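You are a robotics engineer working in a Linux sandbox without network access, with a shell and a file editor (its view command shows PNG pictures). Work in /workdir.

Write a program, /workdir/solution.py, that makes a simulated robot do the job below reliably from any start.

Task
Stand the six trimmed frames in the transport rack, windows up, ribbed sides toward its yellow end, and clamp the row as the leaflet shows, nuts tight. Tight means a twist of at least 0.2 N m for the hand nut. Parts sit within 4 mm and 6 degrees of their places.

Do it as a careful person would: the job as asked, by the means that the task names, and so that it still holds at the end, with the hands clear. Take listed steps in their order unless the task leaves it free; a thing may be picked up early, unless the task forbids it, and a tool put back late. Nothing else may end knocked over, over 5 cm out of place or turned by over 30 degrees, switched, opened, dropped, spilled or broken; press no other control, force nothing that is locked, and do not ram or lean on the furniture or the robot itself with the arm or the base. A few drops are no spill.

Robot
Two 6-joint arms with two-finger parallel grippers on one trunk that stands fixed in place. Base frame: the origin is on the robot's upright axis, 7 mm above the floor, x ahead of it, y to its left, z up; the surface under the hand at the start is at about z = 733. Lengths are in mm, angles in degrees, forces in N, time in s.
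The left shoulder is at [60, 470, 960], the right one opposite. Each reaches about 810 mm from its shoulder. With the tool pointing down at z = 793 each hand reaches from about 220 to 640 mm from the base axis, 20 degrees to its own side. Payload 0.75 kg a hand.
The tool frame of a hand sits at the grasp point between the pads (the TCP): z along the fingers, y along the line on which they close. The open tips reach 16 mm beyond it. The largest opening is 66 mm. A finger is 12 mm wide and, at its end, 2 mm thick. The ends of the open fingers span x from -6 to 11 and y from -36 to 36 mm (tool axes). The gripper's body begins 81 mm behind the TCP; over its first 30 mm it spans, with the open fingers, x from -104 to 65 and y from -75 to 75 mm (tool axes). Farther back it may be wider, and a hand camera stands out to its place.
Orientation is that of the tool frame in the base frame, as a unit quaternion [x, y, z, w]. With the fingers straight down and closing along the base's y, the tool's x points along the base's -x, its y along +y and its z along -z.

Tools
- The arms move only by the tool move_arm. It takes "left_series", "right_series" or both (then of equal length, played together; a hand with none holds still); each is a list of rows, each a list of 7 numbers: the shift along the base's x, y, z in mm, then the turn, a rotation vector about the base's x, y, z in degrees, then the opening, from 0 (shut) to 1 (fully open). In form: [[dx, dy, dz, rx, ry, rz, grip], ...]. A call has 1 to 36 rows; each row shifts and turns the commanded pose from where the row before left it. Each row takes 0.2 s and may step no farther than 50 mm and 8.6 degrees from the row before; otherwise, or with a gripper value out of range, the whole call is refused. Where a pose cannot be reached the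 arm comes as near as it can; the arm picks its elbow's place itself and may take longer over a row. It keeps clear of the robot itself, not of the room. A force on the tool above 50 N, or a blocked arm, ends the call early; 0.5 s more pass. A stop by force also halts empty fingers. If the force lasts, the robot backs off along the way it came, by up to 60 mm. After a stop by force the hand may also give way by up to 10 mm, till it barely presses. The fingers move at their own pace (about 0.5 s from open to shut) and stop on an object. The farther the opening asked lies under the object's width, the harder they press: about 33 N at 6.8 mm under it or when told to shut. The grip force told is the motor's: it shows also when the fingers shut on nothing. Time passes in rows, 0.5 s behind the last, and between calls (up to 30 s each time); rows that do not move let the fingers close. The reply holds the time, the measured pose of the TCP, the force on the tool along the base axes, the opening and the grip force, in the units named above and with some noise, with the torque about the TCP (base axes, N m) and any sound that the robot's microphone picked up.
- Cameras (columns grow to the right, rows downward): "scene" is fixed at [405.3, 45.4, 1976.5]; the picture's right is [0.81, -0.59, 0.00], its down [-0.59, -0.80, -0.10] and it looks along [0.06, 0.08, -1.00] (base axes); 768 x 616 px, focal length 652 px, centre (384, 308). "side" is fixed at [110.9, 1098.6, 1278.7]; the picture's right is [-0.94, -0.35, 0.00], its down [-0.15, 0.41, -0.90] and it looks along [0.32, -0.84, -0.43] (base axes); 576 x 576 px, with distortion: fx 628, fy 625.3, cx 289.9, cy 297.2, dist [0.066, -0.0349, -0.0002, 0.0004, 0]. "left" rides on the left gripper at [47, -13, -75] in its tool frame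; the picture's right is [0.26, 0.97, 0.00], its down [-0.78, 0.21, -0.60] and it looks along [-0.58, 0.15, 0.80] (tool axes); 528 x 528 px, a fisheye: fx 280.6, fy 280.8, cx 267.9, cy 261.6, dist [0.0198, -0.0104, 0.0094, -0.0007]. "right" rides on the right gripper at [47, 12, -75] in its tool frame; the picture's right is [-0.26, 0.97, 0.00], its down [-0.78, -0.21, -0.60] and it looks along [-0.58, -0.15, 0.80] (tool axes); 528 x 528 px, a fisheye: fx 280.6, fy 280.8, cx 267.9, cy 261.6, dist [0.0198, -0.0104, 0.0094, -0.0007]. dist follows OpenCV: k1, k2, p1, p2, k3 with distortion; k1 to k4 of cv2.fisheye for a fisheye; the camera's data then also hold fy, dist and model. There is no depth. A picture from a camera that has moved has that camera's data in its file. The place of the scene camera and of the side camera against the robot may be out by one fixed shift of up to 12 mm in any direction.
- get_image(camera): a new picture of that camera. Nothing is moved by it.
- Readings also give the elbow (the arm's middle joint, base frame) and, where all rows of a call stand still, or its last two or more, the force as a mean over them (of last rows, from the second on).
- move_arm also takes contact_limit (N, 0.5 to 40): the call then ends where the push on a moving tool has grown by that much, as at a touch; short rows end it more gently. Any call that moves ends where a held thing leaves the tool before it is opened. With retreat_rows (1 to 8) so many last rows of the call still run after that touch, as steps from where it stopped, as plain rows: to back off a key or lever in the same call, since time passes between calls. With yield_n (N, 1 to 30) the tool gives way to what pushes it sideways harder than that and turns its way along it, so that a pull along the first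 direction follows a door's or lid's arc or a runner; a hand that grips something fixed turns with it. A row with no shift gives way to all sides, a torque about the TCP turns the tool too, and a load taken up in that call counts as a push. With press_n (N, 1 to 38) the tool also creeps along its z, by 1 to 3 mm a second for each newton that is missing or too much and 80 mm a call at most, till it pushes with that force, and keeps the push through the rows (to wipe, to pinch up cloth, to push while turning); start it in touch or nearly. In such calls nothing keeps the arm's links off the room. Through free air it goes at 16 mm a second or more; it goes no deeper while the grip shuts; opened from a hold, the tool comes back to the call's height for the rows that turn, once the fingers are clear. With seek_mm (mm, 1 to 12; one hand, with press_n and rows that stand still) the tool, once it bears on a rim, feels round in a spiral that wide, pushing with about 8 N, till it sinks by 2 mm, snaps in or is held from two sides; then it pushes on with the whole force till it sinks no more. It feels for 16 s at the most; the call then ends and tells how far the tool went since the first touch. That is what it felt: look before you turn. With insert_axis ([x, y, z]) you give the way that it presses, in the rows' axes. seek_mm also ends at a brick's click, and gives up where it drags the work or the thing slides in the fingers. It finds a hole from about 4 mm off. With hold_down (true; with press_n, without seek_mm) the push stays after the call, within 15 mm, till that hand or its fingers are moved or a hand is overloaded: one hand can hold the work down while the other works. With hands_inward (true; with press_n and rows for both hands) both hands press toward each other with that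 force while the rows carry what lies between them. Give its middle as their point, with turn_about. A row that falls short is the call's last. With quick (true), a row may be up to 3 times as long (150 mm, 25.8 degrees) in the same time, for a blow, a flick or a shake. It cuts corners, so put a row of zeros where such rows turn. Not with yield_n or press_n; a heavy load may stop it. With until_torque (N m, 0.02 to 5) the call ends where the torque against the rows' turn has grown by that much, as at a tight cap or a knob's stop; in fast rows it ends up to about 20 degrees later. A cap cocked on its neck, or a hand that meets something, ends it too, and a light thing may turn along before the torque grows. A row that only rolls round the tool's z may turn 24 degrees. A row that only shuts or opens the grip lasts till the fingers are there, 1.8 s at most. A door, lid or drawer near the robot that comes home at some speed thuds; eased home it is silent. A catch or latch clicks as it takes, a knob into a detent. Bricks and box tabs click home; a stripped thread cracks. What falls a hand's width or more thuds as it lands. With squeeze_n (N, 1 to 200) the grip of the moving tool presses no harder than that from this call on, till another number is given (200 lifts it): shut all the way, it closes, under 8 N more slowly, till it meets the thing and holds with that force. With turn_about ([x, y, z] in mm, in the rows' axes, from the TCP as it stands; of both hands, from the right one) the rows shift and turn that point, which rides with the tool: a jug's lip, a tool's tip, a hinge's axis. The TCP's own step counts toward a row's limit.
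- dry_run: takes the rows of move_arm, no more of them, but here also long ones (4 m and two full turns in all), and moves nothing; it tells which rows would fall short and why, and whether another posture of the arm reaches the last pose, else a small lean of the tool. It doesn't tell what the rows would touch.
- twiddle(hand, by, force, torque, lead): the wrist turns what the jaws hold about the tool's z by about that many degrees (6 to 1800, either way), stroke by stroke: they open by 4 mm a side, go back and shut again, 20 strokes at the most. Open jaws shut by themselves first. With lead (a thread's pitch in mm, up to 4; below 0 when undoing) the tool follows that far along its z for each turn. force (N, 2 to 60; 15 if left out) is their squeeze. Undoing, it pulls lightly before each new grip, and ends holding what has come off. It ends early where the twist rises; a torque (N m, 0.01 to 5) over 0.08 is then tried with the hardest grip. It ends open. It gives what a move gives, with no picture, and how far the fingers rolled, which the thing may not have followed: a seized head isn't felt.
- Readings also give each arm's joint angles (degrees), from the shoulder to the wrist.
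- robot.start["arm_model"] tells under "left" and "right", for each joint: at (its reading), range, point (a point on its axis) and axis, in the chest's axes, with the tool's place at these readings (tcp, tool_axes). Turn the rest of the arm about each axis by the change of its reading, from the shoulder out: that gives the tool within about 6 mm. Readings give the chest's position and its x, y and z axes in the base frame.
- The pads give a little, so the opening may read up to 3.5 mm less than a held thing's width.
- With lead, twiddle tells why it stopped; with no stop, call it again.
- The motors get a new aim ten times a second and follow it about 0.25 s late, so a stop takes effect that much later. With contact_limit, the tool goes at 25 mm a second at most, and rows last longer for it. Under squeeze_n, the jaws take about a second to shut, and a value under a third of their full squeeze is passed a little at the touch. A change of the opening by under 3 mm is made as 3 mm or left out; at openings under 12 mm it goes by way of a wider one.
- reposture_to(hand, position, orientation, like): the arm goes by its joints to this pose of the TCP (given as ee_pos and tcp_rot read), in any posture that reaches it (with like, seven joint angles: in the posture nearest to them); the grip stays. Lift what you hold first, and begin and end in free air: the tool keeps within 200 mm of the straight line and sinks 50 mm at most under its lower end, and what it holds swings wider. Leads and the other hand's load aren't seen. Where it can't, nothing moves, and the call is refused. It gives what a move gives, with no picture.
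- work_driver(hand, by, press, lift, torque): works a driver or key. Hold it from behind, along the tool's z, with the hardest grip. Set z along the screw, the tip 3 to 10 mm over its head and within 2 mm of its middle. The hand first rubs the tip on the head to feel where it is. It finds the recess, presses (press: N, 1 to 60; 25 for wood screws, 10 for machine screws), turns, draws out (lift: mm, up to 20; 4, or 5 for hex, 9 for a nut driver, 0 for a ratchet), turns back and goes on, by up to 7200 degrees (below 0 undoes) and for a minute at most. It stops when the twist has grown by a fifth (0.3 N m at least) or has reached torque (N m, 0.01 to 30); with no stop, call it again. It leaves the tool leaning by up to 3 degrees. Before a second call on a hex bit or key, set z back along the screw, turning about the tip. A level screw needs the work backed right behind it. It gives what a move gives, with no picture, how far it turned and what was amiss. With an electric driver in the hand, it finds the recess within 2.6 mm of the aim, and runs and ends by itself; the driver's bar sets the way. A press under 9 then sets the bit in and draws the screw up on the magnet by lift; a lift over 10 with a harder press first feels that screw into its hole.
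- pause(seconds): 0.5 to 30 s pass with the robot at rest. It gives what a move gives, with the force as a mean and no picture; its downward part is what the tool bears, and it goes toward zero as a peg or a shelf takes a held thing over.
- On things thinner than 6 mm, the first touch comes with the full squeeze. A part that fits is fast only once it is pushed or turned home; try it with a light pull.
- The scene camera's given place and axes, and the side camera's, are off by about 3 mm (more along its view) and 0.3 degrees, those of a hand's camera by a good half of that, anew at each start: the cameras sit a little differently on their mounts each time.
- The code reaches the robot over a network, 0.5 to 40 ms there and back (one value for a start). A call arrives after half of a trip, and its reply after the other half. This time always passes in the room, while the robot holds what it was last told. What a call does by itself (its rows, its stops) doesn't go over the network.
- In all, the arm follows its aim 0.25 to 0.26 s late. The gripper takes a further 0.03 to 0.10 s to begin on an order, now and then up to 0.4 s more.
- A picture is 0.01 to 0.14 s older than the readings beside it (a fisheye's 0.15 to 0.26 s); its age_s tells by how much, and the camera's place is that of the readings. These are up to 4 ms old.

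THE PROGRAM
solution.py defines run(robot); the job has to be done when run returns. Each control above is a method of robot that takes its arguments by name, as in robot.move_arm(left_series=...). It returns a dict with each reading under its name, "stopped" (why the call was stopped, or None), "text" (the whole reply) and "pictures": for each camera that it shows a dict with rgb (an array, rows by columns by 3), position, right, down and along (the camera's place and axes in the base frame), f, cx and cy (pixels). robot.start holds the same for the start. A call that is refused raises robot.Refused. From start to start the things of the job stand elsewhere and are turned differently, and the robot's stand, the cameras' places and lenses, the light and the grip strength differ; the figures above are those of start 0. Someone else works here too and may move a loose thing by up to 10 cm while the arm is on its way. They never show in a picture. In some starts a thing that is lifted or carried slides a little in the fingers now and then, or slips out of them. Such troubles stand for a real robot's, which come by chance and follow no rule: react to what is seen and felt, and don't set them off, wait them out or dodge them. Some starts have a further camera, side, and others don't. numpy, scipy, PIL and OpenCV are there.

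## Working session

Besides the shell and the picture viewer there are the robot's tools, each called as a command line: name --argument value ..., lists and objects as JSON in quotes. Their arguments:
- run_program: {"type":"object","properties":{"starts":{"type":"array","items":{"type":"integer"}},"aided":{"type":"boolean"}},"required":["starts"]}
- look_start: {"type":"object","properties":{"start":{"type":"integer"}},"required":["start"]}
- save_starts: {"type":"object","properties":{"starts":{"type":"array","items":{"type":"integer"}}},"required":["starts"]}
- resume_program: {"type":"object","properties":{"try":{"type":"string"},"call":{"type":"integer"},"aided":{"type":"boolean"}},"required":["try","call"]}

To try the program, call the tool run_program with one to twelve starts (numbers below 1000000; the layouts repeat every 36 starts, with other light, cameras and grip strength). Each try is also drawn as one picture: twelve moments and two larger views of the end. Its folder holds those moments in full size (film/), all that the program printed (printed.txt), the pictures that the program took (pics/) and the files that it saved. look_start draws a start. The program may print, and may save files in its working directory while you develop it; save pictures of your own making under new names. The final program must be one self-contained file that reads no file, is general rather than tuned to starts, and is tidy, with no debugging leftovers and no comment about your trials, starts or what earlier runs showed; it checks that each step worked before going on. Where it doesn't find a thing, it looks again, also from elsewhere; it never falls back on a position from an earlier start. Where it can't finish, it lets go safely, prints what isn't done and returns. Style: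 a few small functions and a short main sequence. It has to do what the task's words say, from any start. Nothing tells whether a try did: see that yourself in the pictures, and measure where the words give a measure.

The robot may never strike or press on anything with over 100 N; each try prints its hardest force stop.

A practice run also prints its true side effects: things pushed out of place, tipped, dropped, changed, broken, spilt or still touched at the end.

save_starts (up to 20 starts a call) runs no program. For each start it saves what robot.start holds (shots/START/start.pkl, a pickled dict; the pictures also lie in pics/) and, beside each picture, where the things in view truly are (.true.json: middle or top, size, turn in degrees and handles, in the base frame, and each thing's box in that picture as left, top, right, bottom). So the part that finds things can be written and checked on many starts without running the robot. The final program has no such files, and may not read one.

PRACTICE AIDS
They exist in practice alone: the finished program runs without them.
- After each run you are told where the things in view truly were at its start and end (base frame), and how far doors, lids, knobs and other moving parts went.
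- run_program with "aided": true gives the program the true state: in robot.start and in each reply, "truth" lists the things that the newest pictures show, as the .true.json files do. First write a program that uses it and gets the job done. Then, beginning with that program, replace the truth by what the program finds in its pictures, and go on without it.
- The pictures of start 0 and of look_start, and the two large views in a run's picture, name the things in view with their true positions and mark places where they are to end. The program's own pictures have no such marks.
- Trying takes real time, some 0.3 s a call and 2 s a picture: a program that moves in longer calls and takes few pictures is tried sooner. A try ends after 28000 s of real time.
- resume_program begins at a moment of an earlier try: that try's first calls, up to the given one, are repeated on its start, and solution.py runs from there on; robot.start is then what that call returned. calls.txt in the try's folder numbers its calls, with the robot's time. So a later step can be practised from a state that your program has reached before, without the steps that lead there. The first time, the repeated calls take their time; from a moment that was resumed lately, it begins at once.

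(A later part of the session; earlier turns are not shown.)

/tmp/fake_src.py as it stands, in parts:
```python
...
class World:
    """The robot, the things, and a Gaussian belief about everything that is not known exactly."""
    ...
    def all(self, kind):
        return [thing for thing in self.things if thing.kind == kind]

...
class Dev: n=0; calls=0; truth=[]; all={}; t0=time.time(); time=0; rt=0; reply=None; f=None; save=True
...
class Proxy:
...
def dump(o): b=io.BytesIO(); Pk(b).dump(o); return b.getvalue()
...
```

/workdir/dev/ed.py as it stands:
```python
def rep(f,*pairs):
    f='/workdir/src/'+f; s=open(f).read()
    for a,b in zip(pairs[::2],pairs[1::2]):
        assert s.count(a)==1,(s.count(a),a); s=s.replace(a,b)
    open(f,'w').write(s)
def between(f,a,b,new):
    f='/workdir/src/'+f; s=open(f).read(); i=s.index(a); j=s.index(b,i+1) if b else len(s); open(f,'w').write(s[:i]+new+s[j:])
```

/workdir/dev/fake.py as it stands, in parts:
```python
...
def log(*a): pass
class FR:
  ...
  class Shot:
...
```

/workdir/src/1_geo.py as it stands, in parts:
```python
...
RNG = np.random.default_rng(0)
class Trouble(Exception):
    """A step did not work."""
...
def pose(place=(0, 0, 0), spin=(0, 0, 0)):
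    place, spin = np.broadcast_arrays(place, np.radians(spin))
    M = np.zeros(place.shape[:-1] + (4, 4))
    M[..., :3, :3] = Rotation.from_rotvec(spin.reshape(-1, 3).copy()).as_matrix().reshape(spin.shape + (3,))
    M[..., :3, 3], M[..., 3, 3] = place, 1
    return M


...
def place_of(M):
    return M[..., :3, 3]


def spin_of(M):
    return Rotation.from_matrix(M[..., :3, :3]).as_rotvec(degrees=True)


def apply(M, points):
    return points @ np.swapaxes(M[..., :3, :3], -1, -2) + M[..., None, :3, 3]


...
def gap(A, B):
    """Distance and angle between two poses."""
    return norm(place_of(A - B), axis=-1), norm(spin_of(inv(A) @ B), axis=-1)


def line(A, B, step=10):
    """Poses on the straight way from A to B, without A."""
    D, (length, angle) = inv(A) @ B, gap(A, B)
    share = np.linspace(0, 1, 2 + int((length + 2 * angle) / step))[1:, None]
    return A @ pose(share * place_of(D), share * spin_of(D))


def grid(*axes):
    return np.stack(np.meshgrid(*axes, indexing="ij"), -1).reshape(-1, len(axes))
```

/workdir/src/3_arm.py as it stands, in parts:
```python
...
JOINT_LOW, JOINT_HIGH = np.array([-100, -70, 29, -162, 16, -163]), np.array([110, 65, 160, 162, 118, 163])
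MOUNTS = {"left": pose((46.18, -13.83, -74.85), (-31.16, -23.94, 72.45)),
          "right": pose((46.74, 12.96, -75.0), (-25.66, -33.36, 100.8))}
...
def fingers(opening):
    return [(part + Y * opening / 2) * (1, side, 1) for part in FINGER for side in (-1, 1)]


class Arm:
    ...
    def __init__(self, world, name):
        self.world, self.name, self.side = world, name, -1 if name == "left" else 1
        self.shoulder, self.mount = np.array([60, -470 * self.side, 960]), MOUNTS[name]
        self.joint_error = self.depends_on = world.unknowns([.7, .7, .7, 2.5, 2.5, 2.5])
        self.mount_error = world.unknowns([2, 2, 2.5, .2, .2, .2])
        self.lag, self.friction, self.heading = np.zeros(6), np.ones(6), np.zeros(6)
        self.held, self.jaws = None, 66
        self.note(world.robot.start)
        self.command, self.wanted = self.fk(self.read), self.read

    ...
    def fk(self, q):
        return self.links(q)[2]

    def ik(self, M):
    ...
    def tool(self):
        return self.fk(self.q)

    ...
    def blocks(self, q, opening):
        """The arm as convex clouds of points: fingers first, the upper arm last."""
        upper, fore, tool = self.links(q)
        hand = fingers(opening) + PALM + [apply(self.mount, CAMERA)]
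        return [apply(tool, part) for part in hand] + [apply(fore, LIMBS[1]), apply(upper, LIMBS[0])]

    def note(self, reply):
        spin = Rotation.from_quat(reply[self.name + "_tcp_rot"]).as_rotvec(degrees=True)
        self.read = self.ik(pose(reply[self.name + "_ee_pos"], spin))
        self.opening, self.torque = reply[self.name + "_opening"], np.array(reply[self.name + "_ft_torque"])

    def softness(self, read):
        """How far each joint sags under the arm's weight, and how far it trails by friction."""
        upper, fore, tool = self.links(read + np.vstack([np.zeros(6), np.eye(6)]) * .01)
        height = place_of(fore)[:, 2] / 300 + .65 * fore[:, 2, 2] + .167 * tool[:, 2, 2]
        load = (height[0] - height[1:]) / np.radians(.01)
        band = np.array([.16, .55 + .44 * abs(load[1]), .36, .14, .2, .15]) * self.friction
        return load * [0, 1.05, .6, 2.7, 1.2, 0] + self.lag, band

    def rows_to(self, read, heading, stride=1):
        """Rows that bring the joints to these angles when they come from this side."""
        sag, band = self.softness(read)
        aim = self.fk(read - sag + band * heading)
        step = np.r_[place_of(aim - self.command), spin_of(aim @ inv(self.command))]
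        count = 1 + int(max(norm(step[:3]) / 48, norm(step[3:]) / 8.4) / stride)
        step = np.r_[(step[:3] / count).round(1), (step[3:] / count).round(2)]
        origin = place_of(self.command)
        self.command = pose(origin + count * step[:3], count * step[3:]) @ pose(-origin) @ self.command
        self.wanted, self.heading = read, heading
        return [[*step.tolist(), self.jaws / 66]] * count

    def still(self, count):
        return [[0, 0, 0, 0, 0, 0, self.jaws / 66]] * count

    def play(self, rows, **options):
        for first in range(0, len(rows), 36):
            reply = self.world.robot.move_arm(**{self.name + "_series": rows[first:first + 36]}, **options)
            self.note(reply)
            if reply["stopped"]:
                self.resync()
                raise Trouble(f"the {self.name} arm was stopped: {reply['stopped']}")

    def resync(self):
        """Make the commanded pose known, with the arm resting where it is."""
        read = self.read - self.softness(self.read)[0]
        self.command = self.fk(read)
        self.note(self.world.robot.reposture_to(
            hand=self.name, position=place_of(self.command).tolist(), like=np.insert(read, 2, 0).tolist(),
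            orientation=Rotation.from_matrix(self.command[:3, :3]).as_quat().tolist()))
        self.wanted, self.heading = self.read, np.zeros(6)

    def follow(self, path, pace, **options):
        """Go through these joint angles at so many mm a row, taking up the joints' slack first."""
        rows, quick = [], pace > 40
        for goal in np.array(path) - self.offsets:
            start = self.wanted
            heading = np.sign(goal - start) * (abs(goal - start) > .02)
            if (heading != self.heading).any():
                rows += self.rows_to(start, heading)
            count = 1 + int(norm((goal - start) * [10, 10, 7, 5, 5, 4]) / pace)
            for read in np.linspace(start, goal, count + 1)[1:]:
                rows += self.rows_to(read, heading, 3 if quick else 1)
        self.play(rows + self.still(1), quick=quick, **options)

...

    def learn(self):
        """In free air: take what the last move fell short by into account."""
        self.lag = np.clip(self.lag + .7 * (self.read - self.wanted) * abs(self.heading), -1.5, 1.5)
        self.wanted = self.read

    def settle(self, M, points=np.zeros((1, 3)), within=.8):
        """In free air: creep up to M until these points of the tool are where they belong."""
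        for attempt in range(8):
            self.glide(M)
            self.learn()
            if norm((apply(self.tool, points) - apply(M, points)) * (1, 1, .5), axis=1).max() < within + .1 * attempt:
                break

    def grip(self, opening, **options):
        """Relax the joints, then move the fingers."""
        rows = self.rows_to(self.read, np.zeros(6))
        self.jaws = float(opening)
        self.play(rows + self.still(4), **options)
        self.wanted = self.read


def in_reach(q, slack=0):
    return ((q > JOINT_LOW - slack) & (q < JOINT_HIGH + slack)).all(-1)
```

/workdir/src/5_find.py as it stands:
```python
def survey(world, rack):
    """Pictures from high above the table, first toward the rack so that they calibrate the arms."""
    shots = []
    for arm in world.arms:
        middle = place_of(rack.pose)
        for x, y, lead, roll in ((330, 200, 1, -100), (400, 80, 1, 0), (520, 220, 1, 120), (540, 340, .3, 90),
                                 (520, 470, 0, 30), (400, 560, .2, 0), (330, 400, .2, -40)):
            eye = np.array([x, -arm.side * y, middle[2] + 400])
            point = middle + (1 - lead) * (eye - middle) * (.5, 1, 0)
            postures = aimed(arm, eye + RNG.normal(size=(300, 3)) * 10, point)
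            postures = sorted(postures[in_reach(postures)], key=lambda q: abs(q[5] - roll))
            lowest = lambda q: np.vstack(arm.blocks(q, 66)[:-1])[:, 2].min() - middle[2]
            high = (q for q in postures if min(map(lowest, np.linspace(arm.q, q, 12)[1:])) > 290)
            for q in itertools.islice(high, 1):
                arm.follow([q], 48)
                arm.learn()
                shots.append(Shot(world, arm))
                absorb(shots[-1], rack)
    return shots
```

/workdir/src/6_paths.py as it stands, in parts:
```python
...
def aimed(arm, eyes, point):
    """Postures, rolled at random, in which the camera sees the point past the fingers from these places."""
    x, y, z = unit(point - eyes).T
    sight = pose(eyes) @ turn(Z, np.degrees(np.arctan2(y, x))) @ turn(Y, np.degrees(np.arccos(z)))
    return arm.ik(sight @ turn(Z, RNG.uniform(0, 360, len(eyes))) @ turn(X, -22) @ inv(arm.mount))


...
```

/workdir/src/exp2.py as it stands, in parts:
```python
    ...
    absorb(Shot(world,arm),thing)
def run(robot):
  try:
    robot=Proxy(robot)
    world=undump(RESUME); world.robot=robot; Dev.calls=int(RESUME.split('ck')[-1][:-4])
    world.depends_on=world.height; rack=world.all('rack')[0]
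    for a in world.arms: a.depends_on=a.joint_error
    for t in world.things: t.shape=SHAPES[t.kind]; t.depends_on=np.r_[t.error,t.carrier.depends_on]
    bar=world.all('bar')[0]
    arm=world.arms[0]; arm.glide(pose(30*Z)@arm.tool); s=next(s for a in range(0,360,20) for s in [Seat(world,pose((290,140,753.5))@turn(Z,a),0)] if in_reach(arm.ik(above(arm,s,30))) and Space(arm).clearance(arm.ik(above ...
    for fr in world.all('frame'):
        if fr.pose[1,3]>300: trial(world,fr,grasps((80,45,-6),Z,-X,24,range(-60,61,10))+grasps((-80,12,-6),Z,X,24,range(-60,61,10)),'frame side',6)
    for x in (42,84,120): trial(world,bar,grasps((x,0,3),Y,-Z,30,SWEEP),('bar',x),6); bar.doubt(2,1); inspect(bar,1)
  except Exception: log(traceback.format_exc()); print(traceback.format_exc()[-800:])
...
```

resume_program --try "012_start9" --call 396 --aided true

```text
start 9: the program ran to its end; ended at 1184 s after 71 calls; force stops 0; side effects: none; picture: runs/020_start9/film.png
truly, at the start (base frame, mm): transport rack middle [487.0, 42.0, 840.0], turned -81.0 degrees; trimmed frame middle [422.0, 261.0, 820.0], turned 12.0 degrees; trimmed frame middle [493.0, 387.0, 820.0], turned -169.0 degrees; trimmed frame middle [406.0, 431.0, 820.0], turned 11.0 degrees; trimmed frame middle [468.0, 539.0, 820.0], turned -148.0 degrees; trimmed frame middle [401.0, -287.0, 763.0], turned -76.0 degrees; trimmed frame middle [683.0, -267.0, 763.0], turned 179.0 degrees; foam pad middle [304.0, 118.0, 790.0], turned 14.0 degrees; spacer tube middle [230.0, 462.0, 833.0], turned -92.0 degrees; foam pad middle [362.0, -74.0, 790.0], turned 6.0 degrees; spacer tube middle [228.0, 402.0, 833.0], turned -92.0 degrees; hold-down bar middle [271.0, 16.0, 753.0], turned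 -80.0 degrees; hand nut middle [222.0, 283.0, 753.0], turned 9.0 degrees; hand nut middle [330.0, 343.0, 753.0], turned -173.0 degrees; peg board middle [229.0, 432.0, 765.0], turned -92.0 degrees
truly, at the end (base frame, mm): transport rack middle [481.0, 82.0, 840.0], turned -80.0 degrees; trimmed frame middle [458.0, 183.0, 833.0], turned 10.0 degrees; trimmed frame middle [493.0, 387.0, 820.0], turned -169.0 degrees; trimmed frame middle [406.0, 431.0, 820.0], turned 11.0 degrees; trimmed frame middle [468.0, 539.0, 820.0], turned -148.0 degrees; trimmed frame middle [492.0, -23.0, 833.0], turned 10.0 degrees; trimmed frame middle [683.0, -267.0, 763.0], turned 179.0 degrees; foam pad middle [459.0, 219.0, 803.0], turned 99.0 degrees; spacer tube middle [510.0, -83.0, 836.0], turned 159.0 degrees; foam pad middle [508.0, -54.0, 809.0], turned -79.0 degrees; spacer tube middle [454.0, 247.0, 836.0], turned -132.0 degrees; hold-down bar middle [501.0, 83.0, 916.0], turned -87.0 degrees; hand nut middle [222.0, 283.0, 753.0], turned 9.0 degrees; hand nut middle [286.0, 138.0, 753.0], turned 0.0 degrees; leaflet middle [736.0, 134.0, 878.0], turned -66.0 degrees
```

```bash
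cd /workdir; cat runs/020_start9/log.txt | cut -c1-330 | tr -s ' '| sed 's/\.0\([],]\)/\1/g' | grep -v "v0\|T 0.0"
```

```text
[403 1053s 16/17] frame side no grasp
[403 1053s 16/18] frame side no grasp
[403 1053s 16/18] frame side no grasp
[403 1053s 16/18] ('bar', 42) left [ 0.07 -0.33 -0.94]
[413 1078s 31/35] gripped 29.8 [-0.34 0.12 -0.95]
[414 1081s 37/41] lifted [ 0.3 0.77 0.2 0.15 -0.33 0.46] [-1.87 -2.8 -8.39]
[416 1081s 42/46] lifted [[486, 40, 946], -80, 9, [908, 983]] est [488.27 42.45 945.97] open 29.8
[418 1084s 48/53] higher [[483, 46, 977], -82, 20, [905, 1049]] est [486.11 46.16 985.3 ] open 29.8
[420 1091s 59/64] waited [[486, 47, 979], -81, 20, [907, 1050]] est [488.92 47.17 987.42] open 29.8
[427 1106s 75/83] ('bar', 84) left [ 0.04 -0.17 -0.98]
[433 1118s 83/92] gripped 29.8 [-0.37 -0.14 -0.39]
[434 1120s 88/97] lifted [ 0.19 0.62 0.4 -0.09 -0.36 0.21] [-0.98 -1.05 -8.01]
[436 1120s 92/102] lifted [[491, 56, 941], -84, 8, [907, 975]] est [494.1 54.47 941.43] open 29.8
[438 1124s 99/108] higher [[488, 58, 972], -85, 17, [911, 1033]] est [490.37 54.01 983.56] open 29.8
[440 1130s 113/123] waited [[487, 58, 973], -86, 16, [913, 1032]] est [489.89 54.76 984.16] open 29.8
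[447 1145s 129/141] ('bar', 120) left [ 0.04 -0.17 -0.98]
[453 1156s 136/150] gripped 29.9 [0.59 0.36 0.11]
[454 1159s 141/156] lifted [ 0.1 0.48 0.5 0.17 -0.46 -0.25] [-0.98 -1.05 -6.82]
[456 1159s 146/161] lifted [[498, 67, 939], -85, 7, [907, 971]] est [500.69 68.04 939.32] open 29.8
[458 1162s 152/167] higher [[497, 70, 965], -85, 16, [906, 1025]] est [498.43 67.58 983.61] open 29.9
[460 1169s 162/178] waited [[497, 70, 966], -85, 16, [906, 1025]] est [498.37 68.06 983.92] open 29.8
```

```bash
cd /workdir/src && mkdir -p ../bak && cp -r ../src ../bak/src1 && PYTHONPATH=../dev python3 - <<'E'
from ed import *
between('3_arm.py','    def play(self','    def resync','')
between('3_arm.py','    def follow(self',None,'''    def learn(self):
        """In free air: take what the last move fell short by into account."""
        self.lag = np.clip(self.lag + .7 * (self.read - self.wanted) * abs(self.heading), -1.5, 1.5)
        self.wanted = self.read

    def grip(self, opening):
        """Relax the joints, then move the fingers."""
        if opening != self.jaws:
            rows = self.rows_to(self.read, np.zeros(6))
            self.jaws = float(opening)
            play({self: rows + self.still(3)})
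            self.wanted = self.read


def in_reach(q, slack=0):
    return ((q > JOINT_LOW - slack) & (q < JOINT_HIGH + slack)).all(-1)


def play(series, **options):
    """Play the rows of one arm, or of both together."""
    world = next(iter(series)).world
    for first in range(0, max(map(len, series.values())), 36):
        batch = {arm.name + "_series": rows[first:first + 36] for arm, rows in series.items()}
        reply = world.robot.move_arm(**batch, **options)
        for arm in world.arms:
            arm.note(reply)
            if reply["stopped"]:
                arm.resync()
        if reply["stopped"]:
            raise Trouble(reply["stopped"])


def follow(paths, pace, **options):
    """Take each arm through its joint angles at so many mm a row; slow moves take up the slack first."""
    series, quick = {arm: [] for arm in paths}, pace > 40
    for goals in zip(*paths.values()):
        starts = np.array([arm.wanted for arm in paths])
        ways = np.subtract(goals, [arm.offsets for arm in paths]) - starts
        headings, count = np.sign(ways) * (abs(ways) > .02), 1 + int(norm(ways * LEVERS, axis=1).max() / pace)
        slack = pace < 20 and (headings != [arm.heading for arm in paths]).any()
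        for share in np.arange(0 if slack else 1, count + 1) / count:
            steps = [arm.rows_to(*aim, quick) for arm, *aim in zip(paths, starts + share * ways, headings)]
            for arm, rows in zip(paths, steps):
                series[arm] += rows + arm.still(max(map(len, steps)) - len(rows))
    play({arm: rows + arm.still(1) for arm, rows in series.items()}, quick=quick, **options)


class Rider:
    """A pose that rides with one or both hands and is moved by them."""

    def __init__(self, M, *arms):
        self.holds = {arm: inv(M) @ arm.tool for arm in arms}

    def miss(self, M, points):
        """How far its points are from where they would be at M, each as the nearest hand tells."""
        told = np.array([apply(arm.tool @ inv(hold), points) for arm, hold in self.holds.items()])
        nearest = np.argmin([norm(points - place_of(hold), axis=1) for hold in self.holds.values()], axis=0)
        return told[nearest, np.arange(len(points))] - apply(M, points)

    def glide(self, M, pace=12):
        starts = {arm: arm.fk(arm.wanted + arm.offsets) @ inv(hold) for arm, hold in self.holds.items()}
        count = 1 + int(max(np.dot(gap(start, M), (1, 2)) for start in starts.values()) / max(10, pace / 2))
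        paths = {arm: arm.ik(line(starts[arm], M, count) @ hold) for arm, hold in self.holds.items()}
        if not in_reach(np.vstack(list(paths.values())), slack=6).all():
            raise Trouble("an arm does not reach that far")
        follow(paths, pace)

    def settle(self, M, within, points=np.zeros((1, 3))):
        """In free air: creep up to M until the points are so near to where they belong."""
        for attempt in range(8):
            self.glide(M)
            for arm in self.holds:
                arm.learn()
            if norm(self.miss(M, points) * (1, 1, .5), axis=1).max() < within + .1 * attempt:
                break


''')
rep('3_arm.py','def rows_to(self, read, heading, stride=1):','def rows_to(self, read, heading, quick=False):','/ 8.4) / stride)','/ 8.4) / (3 if quick else 1))',
'MOUNTS = {','LEVERS = np.array([10, 10, 7, 5, 5, 3])\nMOUNTS = {',
'self.lag, self.friction, self.heading = np.zeros(6), np.ones(6), np.zeros(6)\n        self.held, self.jaws = None, 66','self.lag, self.heading, self.held, self.jaws = np.zeros(6), np.zeros(6), None, 66',' * self.friction','')
between('1_geo.py','def line(','def grid','''def line(A, B, count):
    """Poses on the straight way from A to B, without A."""
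    D, share = inv(A) @ B, np.linspace(0, 1, count + 1)[1:, None]
    return A @ pose(share * place_of(D), share * spin_of(D))


''')
open('/workdir/src/5_find.py','w').write('''# ---------------------------------------------------------------- finding the things

AWAY = np.array([-45., -20, 100, 0, 90, 0])
LOOKOUTS = [((330, 560), (330, 480), -60), ((470, 620), (470, 560), 0), ((490, 540), (490, 500), 40),
            ((470, 460), (470, 440), 80), ((490, 380), (490, 380), 120), ((470, 300), (470, 320), 60),
            ((320, 380), (330, 340), -40), ((330, 200), (460, 0), -100), ((400, 90), (460, 0), 0),
            ((520, 210), (540, 60), 120)]


def lookout(arm, eye, target, roll):
    """A posture in which the camera looks down on the table from above all things."""
    table = place_of(arm.world.table)
    postures = aimed(arm, table + (*eye, 400) + RNG.normal(size=(400, 3)) * 8, table + (*target, 0))
    postures = sorted(postures[in_reach(postures)], key=lambda q: abs(q[5] - roll))
    high = (q for q in postures if all(np.vstack(arm.blocks(on_way, 66)[:-1])[:, 2].min() > table[2] + 290
                                       for on_way in np.linspace(arm.q, q, 10)[1:]))
    return next(high, arm.q)


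def survey(world):
    """Pictures of the whole table: by the scene camera, then by both hands as they sweep over it."""
    follow({arm: [AWAY] for arm in world.arms}, 50)
    shots = [Shot(world)]
    for views in zip(LOOKOUTS, LOOKOUTS[::-1]):
        follow({arm: [lookout(arm, *view)] for arm, view in zip(world.arms, views)}, 60)
        for arm in world.arms:
            arm.learn()
            shots.append(Shot(world, arm))
    return shots


''')
open('/workdir/src/exp2.py','w').write('''def run(robot):
  try:
    robot=Proxy(robot); world=World(robot)
    for arm in world.arms: arm.resync()
    follow({arm:[arm.ik(pose(Z*(1080-arm.tool[2,3]))@arm.tool)] for arm in world.arms},50)
    shots=survey(world)
    for s in shots: s.rgb=np.uint8(s.rgb); log(s.arm and s.postures[s.arm][0],place_of(s.pose))
    world.robot=None; pickle.dump(dump((world,shots,list(Dev.all.values()))),open('survey.pkl','wb'))
  except Exception: log(traceback.format_exc()); print(traceback.format_exc()[-800:])
''')
E
cd ../dev; cat > t2.py <<'E'
import sys; sys.argv=['x']
exec(open('fake.py').read().split("if __name__")[0])
w=World(FR(9))
for a in w.arms: a.read=AWAY; print(a.tool[:3,3])
for views in zip(LOOKOUTS, LOOKOUTS[::-1]):
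    Q=[lookout(a,*v) for a,v in zip(w.arms,views)]
    d=min(cKDTree(np.vstack(w.arms[0].blocks(w.arms[0].q+s*(Q[0]-w.arms[0].q),66))).query(np.vstack(w.arms[1].blocks(w.arms[1].q+s*(Q[1]-w.arms[1].q),66)))[0].min() for s in np.linspace(0,1,6))
    print(Q[0].round(),Q[1].round(),round(d),[(q==a.q).all() for q,a in zip(Q,w.arms)])
    for a,q in zip(w.arms,Q): a.read=q
for i in range(36):
    w=World(FR(i)); print(i,[(a.tool[:3,3].round(),bool(in_reach(a.ik(pose(Z*(1080-a.tool[2,3]))@a.tool)))) for a in w.arms], w.robot.start['pictures']['scene']['position'],np.round(w.robot.start['pictures']['scene']['along'],2))
E
python3 t2.py
```

```text
[ 260.45  670.45 1117.7 ]
[ 260.45 -670.45 1117.7 ]
[-11.   0.  89.   0. 105. -60.] [-45. -20. 100.   0.  90.   0.] 700 [np.False_, np.True_]
[-24.  31.  48.  13. 116.   9.] [-45. -20. 100.   0.  90.   0.] 784 [np.False_, np.True_]
[-21.  30.  49.  20. 114.  40.] [-45. -20. 100.   0.  90.   0.] 832 [np.False_, np.True_]
[-10.   4.  88.  17.  86.  80.] [-45. -20. 100.   0.  90.   0.] 789 [np.False_, np.True_]
[  3.   4.  85.  12.  81. 120.] [-45. -20. 100.   0.  90.   0.] 788 [np.False_, np.True_]
[13. 17. 69. 11. 97. 60.] [-45. -20. 100.   0.  90.   0.] 779 [np.False_, np.True_]
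[ 24.  -5.  97.  -2.  97. -40.] [-45. -20. 100.   0.  90.   0.] 704 [np.False_, np.True_]
[ 57.  -7. 100. -17.  59. -96.] [-45. -20. 100.   0.  90.   0.] 508 [np.False_, np.True_]
[ 40.  41.  29.  16. 104.  35.] [-45. -20. 100.   0.  90.   0.] 482 [np.False_, np.True_]
[ 21.  14.  78.  28.  66. 119.] [-45. -20. 100.   0.  90.   0.] 573 [np.False_, np.True_]
0 [(array([ 394.,  287., 1036.]), True), (array([ 347.,  -70., 1027.]), True)] [ 405.3   45.4 1976.5] [ 0.06  0.08 -1.  ]
1 [(array([ 373.,  190., 1001.]), True), (array([ 278.,  -82., 1068.]), True)] [ 168.7   49.2 1924.7] [ 0.22  0.   -0.98]
2 [(array([379., 178., 996.]), True), (array([ 391., -148.,  964.]), True)] [ 659.1   77.8 1950.2] [-0.12 -0.07 -0.99]
3 [(array([381., 173., 989.]), True), (array([ 359., -213., 1053.]), True)] [ 216.3 -107.2 1945.7] [ 0.18  0.05 -0.98]
4 [(array([ 326.,  719., 1052.]), True), (array([ 276.,  -90., 1074.]), True)] [ 200.5   74.4 1983.3] [ 0.22 -0.06 -0.97]
5 [(array([ 327.,  138., 1037.]), True), (array([ 274.,  -95., 1069.]), True)] [ 228.4  366.2 1881.3] [ 0.19 -0.32 -0.93]
6 [(array([ 309.,  173., 1085.]), True), (array([350., -52., 998.]), False)] [ 509.3 -185.2 2316.9] [-0.04  0.14 -0.99]
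7 [(array([ 315.,  730., 1033.]), True), (array([ 334., -117., 1009.]), True)] [ 195.6  120.7 1979.4] [ 0.26 -0.1  -0.96]
8 [(array([316., 727., 993.]), True), (array([ 378., -178., 1003.]), True)] [ 323.4 -206.1 1935.1] [ 0.2   0.18 -0.96]
9 [(array([ 300.,  190., 1090.]), True), (array([ 284.,  -58., 1057.]), True)] [ 542.    79.5 1958. ] [-0.08 -0.01 -1.  ]
10 [(array([ 335.,  116., 1000.]), True), (array([ 376., -183.,  991.]), True)] [-114.2  -61.4 2198.6] [ 0.37  0.06 -0.93]
11 [(array([349.,  59., 984.]), False), (array([ 363., -256., 1074.]), True)] [ 136.  -379.  2221.3] [ 0.24  0.19 -0.95]
12 [(array([ 273.,  765., 1021.]), True), (array([ 284.,  -57., 1067.]), True)] [ 193.4  210.3 1980.9] [ 0.29 -0.13 -0.95]
13 [(array([ 433.,  310., 1011.]), True), (array([345., -75., 970.]), True)] [  89.1   32.7 2257.6] [ 0.25  0.   -0.97]
14 [(array([ 313.,  166., 1076.]), True), (array([ 335., -115., 1030.]), True)] [ 267.6  401.1 1864.8] [ 0.17 -0.33 -0.93]
15 [(array([ 333.,  121., 1034.]), True), (array([ 320., -152., 1062.]), True)] [ 112.4 -262.  2212.1] [ 0.25  0.15 -0.96]
16 [(array([ 369.,  661., 1011.]), True), (array([ 354., -223., 1077.]), True)] [ 180.4   51.6 2014.6] [ 0.28 -0.12 -0.95]
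17 [(array([ 385.,  223., 1025.]), True), (array([ 331., -125., 1036.]), True)] [ 104.4  276.5 2250.6] [ 0.27 -0.14 -0.95]
18 [(array([ 314.,  164., 1076.]), True), (array([ 270., -107., 1070.]), True)] [  10.8  188.  2263.5] [ 0.33 -0.14 -0.93]
19 [(array([ 265.,  118., 1074.]), True), (array([ 382., -169.,  971.]), True)] [ 123.1 -401.4 2211.3] [ 0.24  0.24 -0.94]
20 [(array([399., 333., 986.]), True), (array([ 288.,  -35., 1054.]), True)] [ 161.7  127.5 1919.8] [ 0.2   0.04 -0.98]
21 [(array([439., 260., 996.]), True), (array([ 336., -110.,  993.]), True)] [ 266.6  135.4 1923.8] [ 0.23 -0.11 -0.97]
22 [(array([ 318.,  155., 1022.]), True), (array([ 330., -127., 1013.]), True)] [ 572.4  -62.6 1901.7] [-0.06  0.04 -1.  ]
23 [(array([ 343.,   87., 1039.]), True), (array([ 366., -203., 1043.]), True)] [  66.3  272.1 2236.6] [ 0.31 -0.21 -0.93]
24 [(array([ 282.,   68., 1057.]), True), (array([ 398., -286., 1028.]), True)] [ 230.3   81.6 1874.4] [ 0.27 -0.2  -0.94]
25 [(array([ 383.,  263., 1050.]), True), (array([ 345.,  -78., 1016.]), True)] [ 798.4  124.9 1926.7] [-0.33 -0.09 -0.94]
26 [(array([ 472.,  371., 1013.]), True), (array([ 279.,  -77., 1066.]), True)] [ 257.   -60.7 1885.4] [ 0.26  0.11 -0.96]
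27 [(array([ 351.,  275., 1008.]), True), (array([ 275.,  -90., 1060.]), True)] [  12.6 -277.1 2160. ] [ 0.31  0.22 -0.92]
28 [(array([ 338.,  106., 1032.]), True), (array([ 322., -147., 1066.]), True)] [ 258.6  162.2 1950.6] [ 0.24 -0.13 -0.96]
29 [(array([ 376.,  183., 1001.]), True), (array([ 340., -102., 1037.]), True)] [ 300.2  223.1 1865.2] [ 0.2  -0.12 -0.97]
30 [(array([ 389.,  253., 1005.]), True), (array([345., -75., 985.]), True)] [  90.1  -18.8 1959.6] [ 0.28  0.07 -0.96]
31 [(array([ 325.,  141., 1057.]), True), (array([340., -98., 992.]), True)] [ 558.6   38.9 1962.6] [-0.13 -0.05 -0.99]
32 [(array([ 312.,  168., 1076.]), True), (array([ 331., -124.,  988.]), True)] [ 284.   376.  1860.5] [ 0.14 -0.34 -0.93]
33 [(array([ 366.,  202., 1017.]), True), (array([341., -92., 980.]), True)] [ -63.5   26.1 2174.1] [ 0.38  0.03 -0.92]
34 [(array([ 418.,  307., 1064.]), True), (array([ 281.,  -73., 1055.]), True)] [  99.7 -209.3 2245. ] [ 0.27  0.17 -0.95]
35 [(array([410., 241., 999.]), True), (array([ 285.,  -54., 1050.]), True)] [ 231.9  -26.2 1984.3] [ 0.16  0.06 -0.99]
```

```bash
cd /workdir; ls; ls src dev; wc -l src/*.py dev/*.py; cat mk.sh; cat src/1_geo.py src/2_shapes.py
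```

```text
bak
dev
mk.sh
pics
runs
shots
solution.py
src
start0
dev:
ba.py
ba_005_start0.pkl
ba_005_start4.pkl
ba_005_start9.pkl
base0.py
boxfit.py
boxposes.pkl
ed.py
exp_nut.py
fake.py
fake.txt
fake0.txt
fake1.txt
fing.py
fing2.py
fit1.py
fit_bar.pkl
fit_frame.pkl
fit_nut.pkl
fit_pad.pkl
fit_rack.pkl
fit_tube.pkl
fr.py
fr2.py
fr3.py
geo.py
gk.py
kfit.py
kfit2.py
kin.py
kin_005_start0_off+sag+play.pkl
kin_005_start0_off+sag.pkl
kin_005_start0_off.pkl
kin_005_start4_off+sag+play.pkl
kin_005_start4_off+sag.pkl
kin_005_start4_off.pkl
kin_005_start9_off+sag+play.pkl
kin_005_start9_off+sag.pkl
kin_005_start9_off.pkl
kposes9.pkl
m.png
m2.png
meas.py
meas2.py
meas3.py
mont.py
poses_005_start0.pkl
poses_005_start4.pkl
poses_005_start9.pkl
prof.py
scene9.pkl
summ.py
summ.txt
t.py
t2.py
vis0.bak
vis0.py

src:
1_geo.py
2_shapes.py
3_arm.py
4_vision.py
5_find.py
6_paths.py
7_grasps.py
8_skills.py
exp.py
exp2.py
hook.py
    66 src/1_geo.py
   122 src/2_shapes.py
   201 src/3_arm.py
   253 src/4_vision.py
    31 src/5_find.py
   123 src/6_paths.py
   145 src/7_grasps.py
    78 src/8_skills.py
    40 src/exp.py
     9 src/exp2.py
    52 src/hook.py
    44 dev/ba.py
    71 dev/base0.py
    24 dev/boxfit.py
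     7 dev/ed.py
    68 dev/exp_nut.py
    39 dev/fake.py
    17 dev/fing.py
    13 dev/fing2.py
    16 dev/fit1.py
    24 dev/fr.py
    14 dev/fr2.py
    10 dev/fr3.py
    35 dev/geo.py
    53 dev/gk.py
    38 dev/kfit.py
    33 dev/kfit2.py
    18 dev/kin.py
    57 dev/meas.py
    11 dev/meas2.py
    35 dev/meas3.py
    19 dev/mont.py
    14 dev/prof.py
    12 dev/summ.py
     5 dev/t.py
    11 dev/t2.py
   108 dev/vis0.py
  1916 total
#!/bin/bash
cd /workdir/src; cat [1-9]_*.py "$@" > ../solution.py; python3 -m py_compile ../solution.py; rm -rf ../__pycache__
"""Stands six frames in the transport rack and clamps the row with pads, tubes, bar and nuts.

One Kalman filter fits edge models of the things to the pictures; it also calibrates the arms.
Grasps, stopovers and paths are searched against the same models. Units: mm and degrees.
"""
import itertools

import cv2
import numpy as np
from numpy.linalg import inv, norm
from scipy.spatial import Delaunay, cKDTree
from scipy.spatial.transform import Rotation

X, Y, Z = np.eye(3)
RNG = np.random.default_rng(0)


class Trouble(Exception):
    """A step did not work."""


# ---------------------------------------------------------------- poses (4 x 4, also in stacks)

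def pose(place=(0, 0, 0), spin=(0, 0, 0)):
    place, spin = np.broadcast_arrays(place, np.radians(spin))
    M = np.zeros(place.shape[:-1] + (4, 4))
    M[..., :3, :3] = Rotation.from_rotvec(spin.reshape(-1, 3).copy()).as_matrix().reshape(spin.shape + (3,))
    M[..., :3, 3], M[..., 3, 3] = place, 1
    return M


def turn(axis, angle):
    return pose(spin=np.multiply.outer(angle, axis))


def place_of(M):
    return M[..., :3, 3]


def spin_of(M):
    return Rotation.from_matrix(M[..., :3, :3]).as_rotvec(degrees=True)


def apply(M, points):
    return points @ np.swapaxes(M[..., :3, :3], -1, -2) + M[..., None, :3, 3]


def unit(v):
    return v / (norm(v, axis=-1, keepdims=True) + 1e-12)


def gap(A, B):
    """Distance and angle between two poses."""
    return norm(place_of(A - B), axis=-1), norm(spin_of(inv(A) @ B), axis=-1)


def line(A, B, count):
    """Poses on the straight way from A to B, without A."""
    D, share = inv(A) @ B, np.linspace(0, 1, count + 1)[1:, None]
    return A @ pose(share * place_of(D), share * spin_of(D))


def grid(*axes):
    return np.stack(np.meshgrid(*axes, indexing="ij"), -1).reshape(-1, len(axes))


# ---------------------------------------------------------------- shapes of the things

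WALL, TABLE, BLACK, WHITE, GREY, YELLOW, RED, BLUE, WOOD, STEEL = range(10)
COLOURS = np.array([(190, 190, 190), (40, 115, 105), (22, 22, 22), (220, 220, 220), (125, 125, 125),
                    (200, 160, 20), (180, 45, 35), (30, 60, 150), (150, 100, 50), (150, 150, 150)], float)


def box(paint, x, y, z):
    """A part with these ranges; a single number is a half width."""
    return paint, False, *np.transpose([(-r, r) if np.isscalar(r) else sorted(r) for r in (x, y, z)])


def rod(paint, radius, z, x=0):
    return paint, True, *box(paint, (x - radius, x + radius), radius, z)[2:]


def mirrored(part, axis=X):
    paint, is_rod, low, high = part
    return [part, (paint, is_rod, np.where(axis, -high, low), np.where(axis, -low, high))]


def skin(low, high, step):
    """Points on the faces of the unit cube, about a step apart on a box of this size."""
    cube = grid(*[np.linspace(0, 1, 2 + int(abs(size) / step)) for size in high - low])
    return cube[(abs(cube - .5) > .499).any(1)]


class Shape:
    """Painted boxes and upright cylinders."""

    def __init__(self, *parts):
        self.parts = parts
        self.paint, self.rods, low, high = map(np.array, zip(*parts))
        self.mid, self.half = (low + high) / 2, (high - low) / 2
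        self.low, self.high = low.min(0), high.max(0)
        self.corners, self.points = grid(*zip(self.low, self.high)), self.surface(9)

    def surface(self, step):
        points = []
        for mid, half, is_rod in zip(self.mid, self.half, self.rods):
            cube = 2 * skin(-half, half, step) - 1
            if is_rod:
                cube[:, :2] /= np.maximum(1, norm(cube[:, :2], axis=1))[:, None]
            points.append(mid + half * cube)
        return np.vstack(points)

    def distance(self, points):
        """Signed distance of each point; beyond 45 mm only a lower bound."""
        result = norm(points - np.clip(points, self.low, self.high), axis=1)
        near = result < 45
        offset = abs(points[near, None] - self.mid)
        excess = offset - self.half
        excess[:, self.rods, 0] = norm(offset[:, self.rods, :2], axis=2) - self.half[self.rods, 0]
        excess[:, self.rods, 1] = -99
        result[near] = (norm(np.maximum(excess, 0), axis=2) + np.minimum(excess.max(2), 0)).min(1)
        return result

    def hit(self, eye, rays):
        """Depth and paint where rays from the eye first meet the shape."""
        depth, paint = np.full(len(rays), np.inf), np.zeros(len(rays), int)
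        a, b = (self.low - eye) / (rays + 1e-12), (self.high - eye) / (rays + 1e-12)
        some = np.minimum(a, b).max(1) < np.maximum(a, b).min(1)
        rays = rays[some] + 1e-12
        centre, reach = (self.mid - eye) / rays[:, None], self.half / abs(rays[:, None])
        to_axis, flat = (self.mid - eye)[self.rods, :2], (rays[:, :2] ** 2).sum(1, keepdims=True)
        nearest = rays[:, :2] @ to_axis.T / flat
        chord = nearest ** 2 - ((to_axis ** 2).sum(1) - self.half[self.rods, 0] ** 2) / flat
        centre[:, self.rods, :2], reach[:, self.rods, :2] = nearest[..., None], np.sqrt(chord.clip(0))[..., None]
        enter, leave = (centre - reach).max(2), (centre + reach).min(2)
        enter[(enter >= leave) | (enter < 0)] = np.inf
        depth[some], paint[some] = enter.min(1), self.paint[enter.argmin(1)]
        return depth, paint

    def edges(self, eye, step):
        """Points and directions along the edges and outlines."""
        ends = []
        for mid, half, is_rod in zip(self.mid, self.half, self.rods):
            if is_rod:
                x, y = (eye - mid)[:2]
                graze = np.arctan2(y, x) + np.array([-1, 1]) * np.arccos(min(1, half[0] / np.hypot(x, y)))
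                pairs = [[(np.cos(a), np.sin(a), z) for z in (-1, 1)] for a in graze]
                pairs += [[(np.cos(a + d), np.sin(a + d), z) for d in (0, .01)]
                          for a in np.arange(0, 6.28, min(.5, step / half[0])) for z in (-1, 1)]
            else:
                pairs = [[np.roll((t, u, v), k) for t in (-1, 1)]
                         for k in range(3) if half[k] > step / 2 for u in (-1, 1) for v in (-1, 1)]
            ends += list(mid + half * np.reshape(pairs, (-1, 2, 3)))
        first, last = np.swapaxes(ends, 0, 1)
        count = np.maximum(1, norm(last - first, axis=1) // step).astype(int)
        share = np.concatenate([(np.arange(n) + .5) / n for n in count])
        first, way = np.repeat(first, count, 0), np.repeat(last - first, count, 0)
        return first + way * share[:, None], unit(way)


FLOOR, WALLS, STUD_X, STUD_TOP = 12, 24, 168, 190
SHAPES = {
    "rack": Shape(box(GREY, (-185, 154), 98, (0, FLOOR)), box(YELLOW, (154, 185), 98, (0, FLOOR)),
                  box(YELLOW, (149.5, 153), 91, (FLOOR, WALLS)), box(GREY, (-153, -149.5), 91, (FLOOR, WALLS)),
                  *mirrored(box(GREY, 153, (91, 94.5), (FLOOR, WALLS)), Y),
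                  *[box(GREY, (x - 1.5, x + 1.5), 91, (FLOOR, WALLS)) for x in range(-126, 127, 42)],
                  *mirrored(rod(STEEL, 4, (FLOOR, STUD_TOP), STUD_X))),
    "frame": Shape(box(BLACK, 88, (-75, -73), 18), box(BLACK, 88, (-73, 12.5), (-18, 6)),
                   box(BLACK, 77, (60.5, 75), (-18, -2)),
                   box(BLACK, (-102, -88), (53, 65), (-13, 12)), box(BLACK, (-95, -88), (-60, -45), (-13, 1)),
                   *mirrored(box(BLACK, (75, 88), (12.5, 61), (-18, 6))),
                   *mirrored(box(BLACK, (77, 88), (61, 75), (-18, 15))),
                   *mirrored(box(BLACK, (86, 88), (-73, -57), 18)),
                   *mirrored(box(BLACK, (86, 88), (25, 40), (6, 18)))),
    "pad": Shape(box(WHITE, 10, 88, 45)),
    "squashed pad": Shape(box(WHITE, 5.5, 88, 45)),
    "tube": Shape(rod(BLUE, 9.8, 78)),
    "bar": Shape(box(WHITE, 185, 15, (7.6, 8)), box(TABLE, 185, 15, (-2, 7.5)), box(WHITE, 126, 12, (-8, -2)),
                 *mirrored(rod(BLACK, 4.7, (7.9, 8.02), STUD_X))),
    "nut": Shape(rod(RED, 14.6, 8), rod(BLACK, 4.2, 8.02)),
    "board": Shape(box(WOOD, 55, 35, (0, 10)), *mirrored(rod(STEEL, 4, (10, 40), 30))),
    "leaflet": Shape(box(WHITE, 210, 148, (-6, 0))),
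    "table": Shape(box(TABLE, (120, 950), 800, (-40, 0))),
    "platform": Shape(box(BLACK, (-300, 182), 615, (700, 845)),
                      *mirrored(box(BLACK, (-10, 130), (400, 540), (845, 930)), Y)),
}
```

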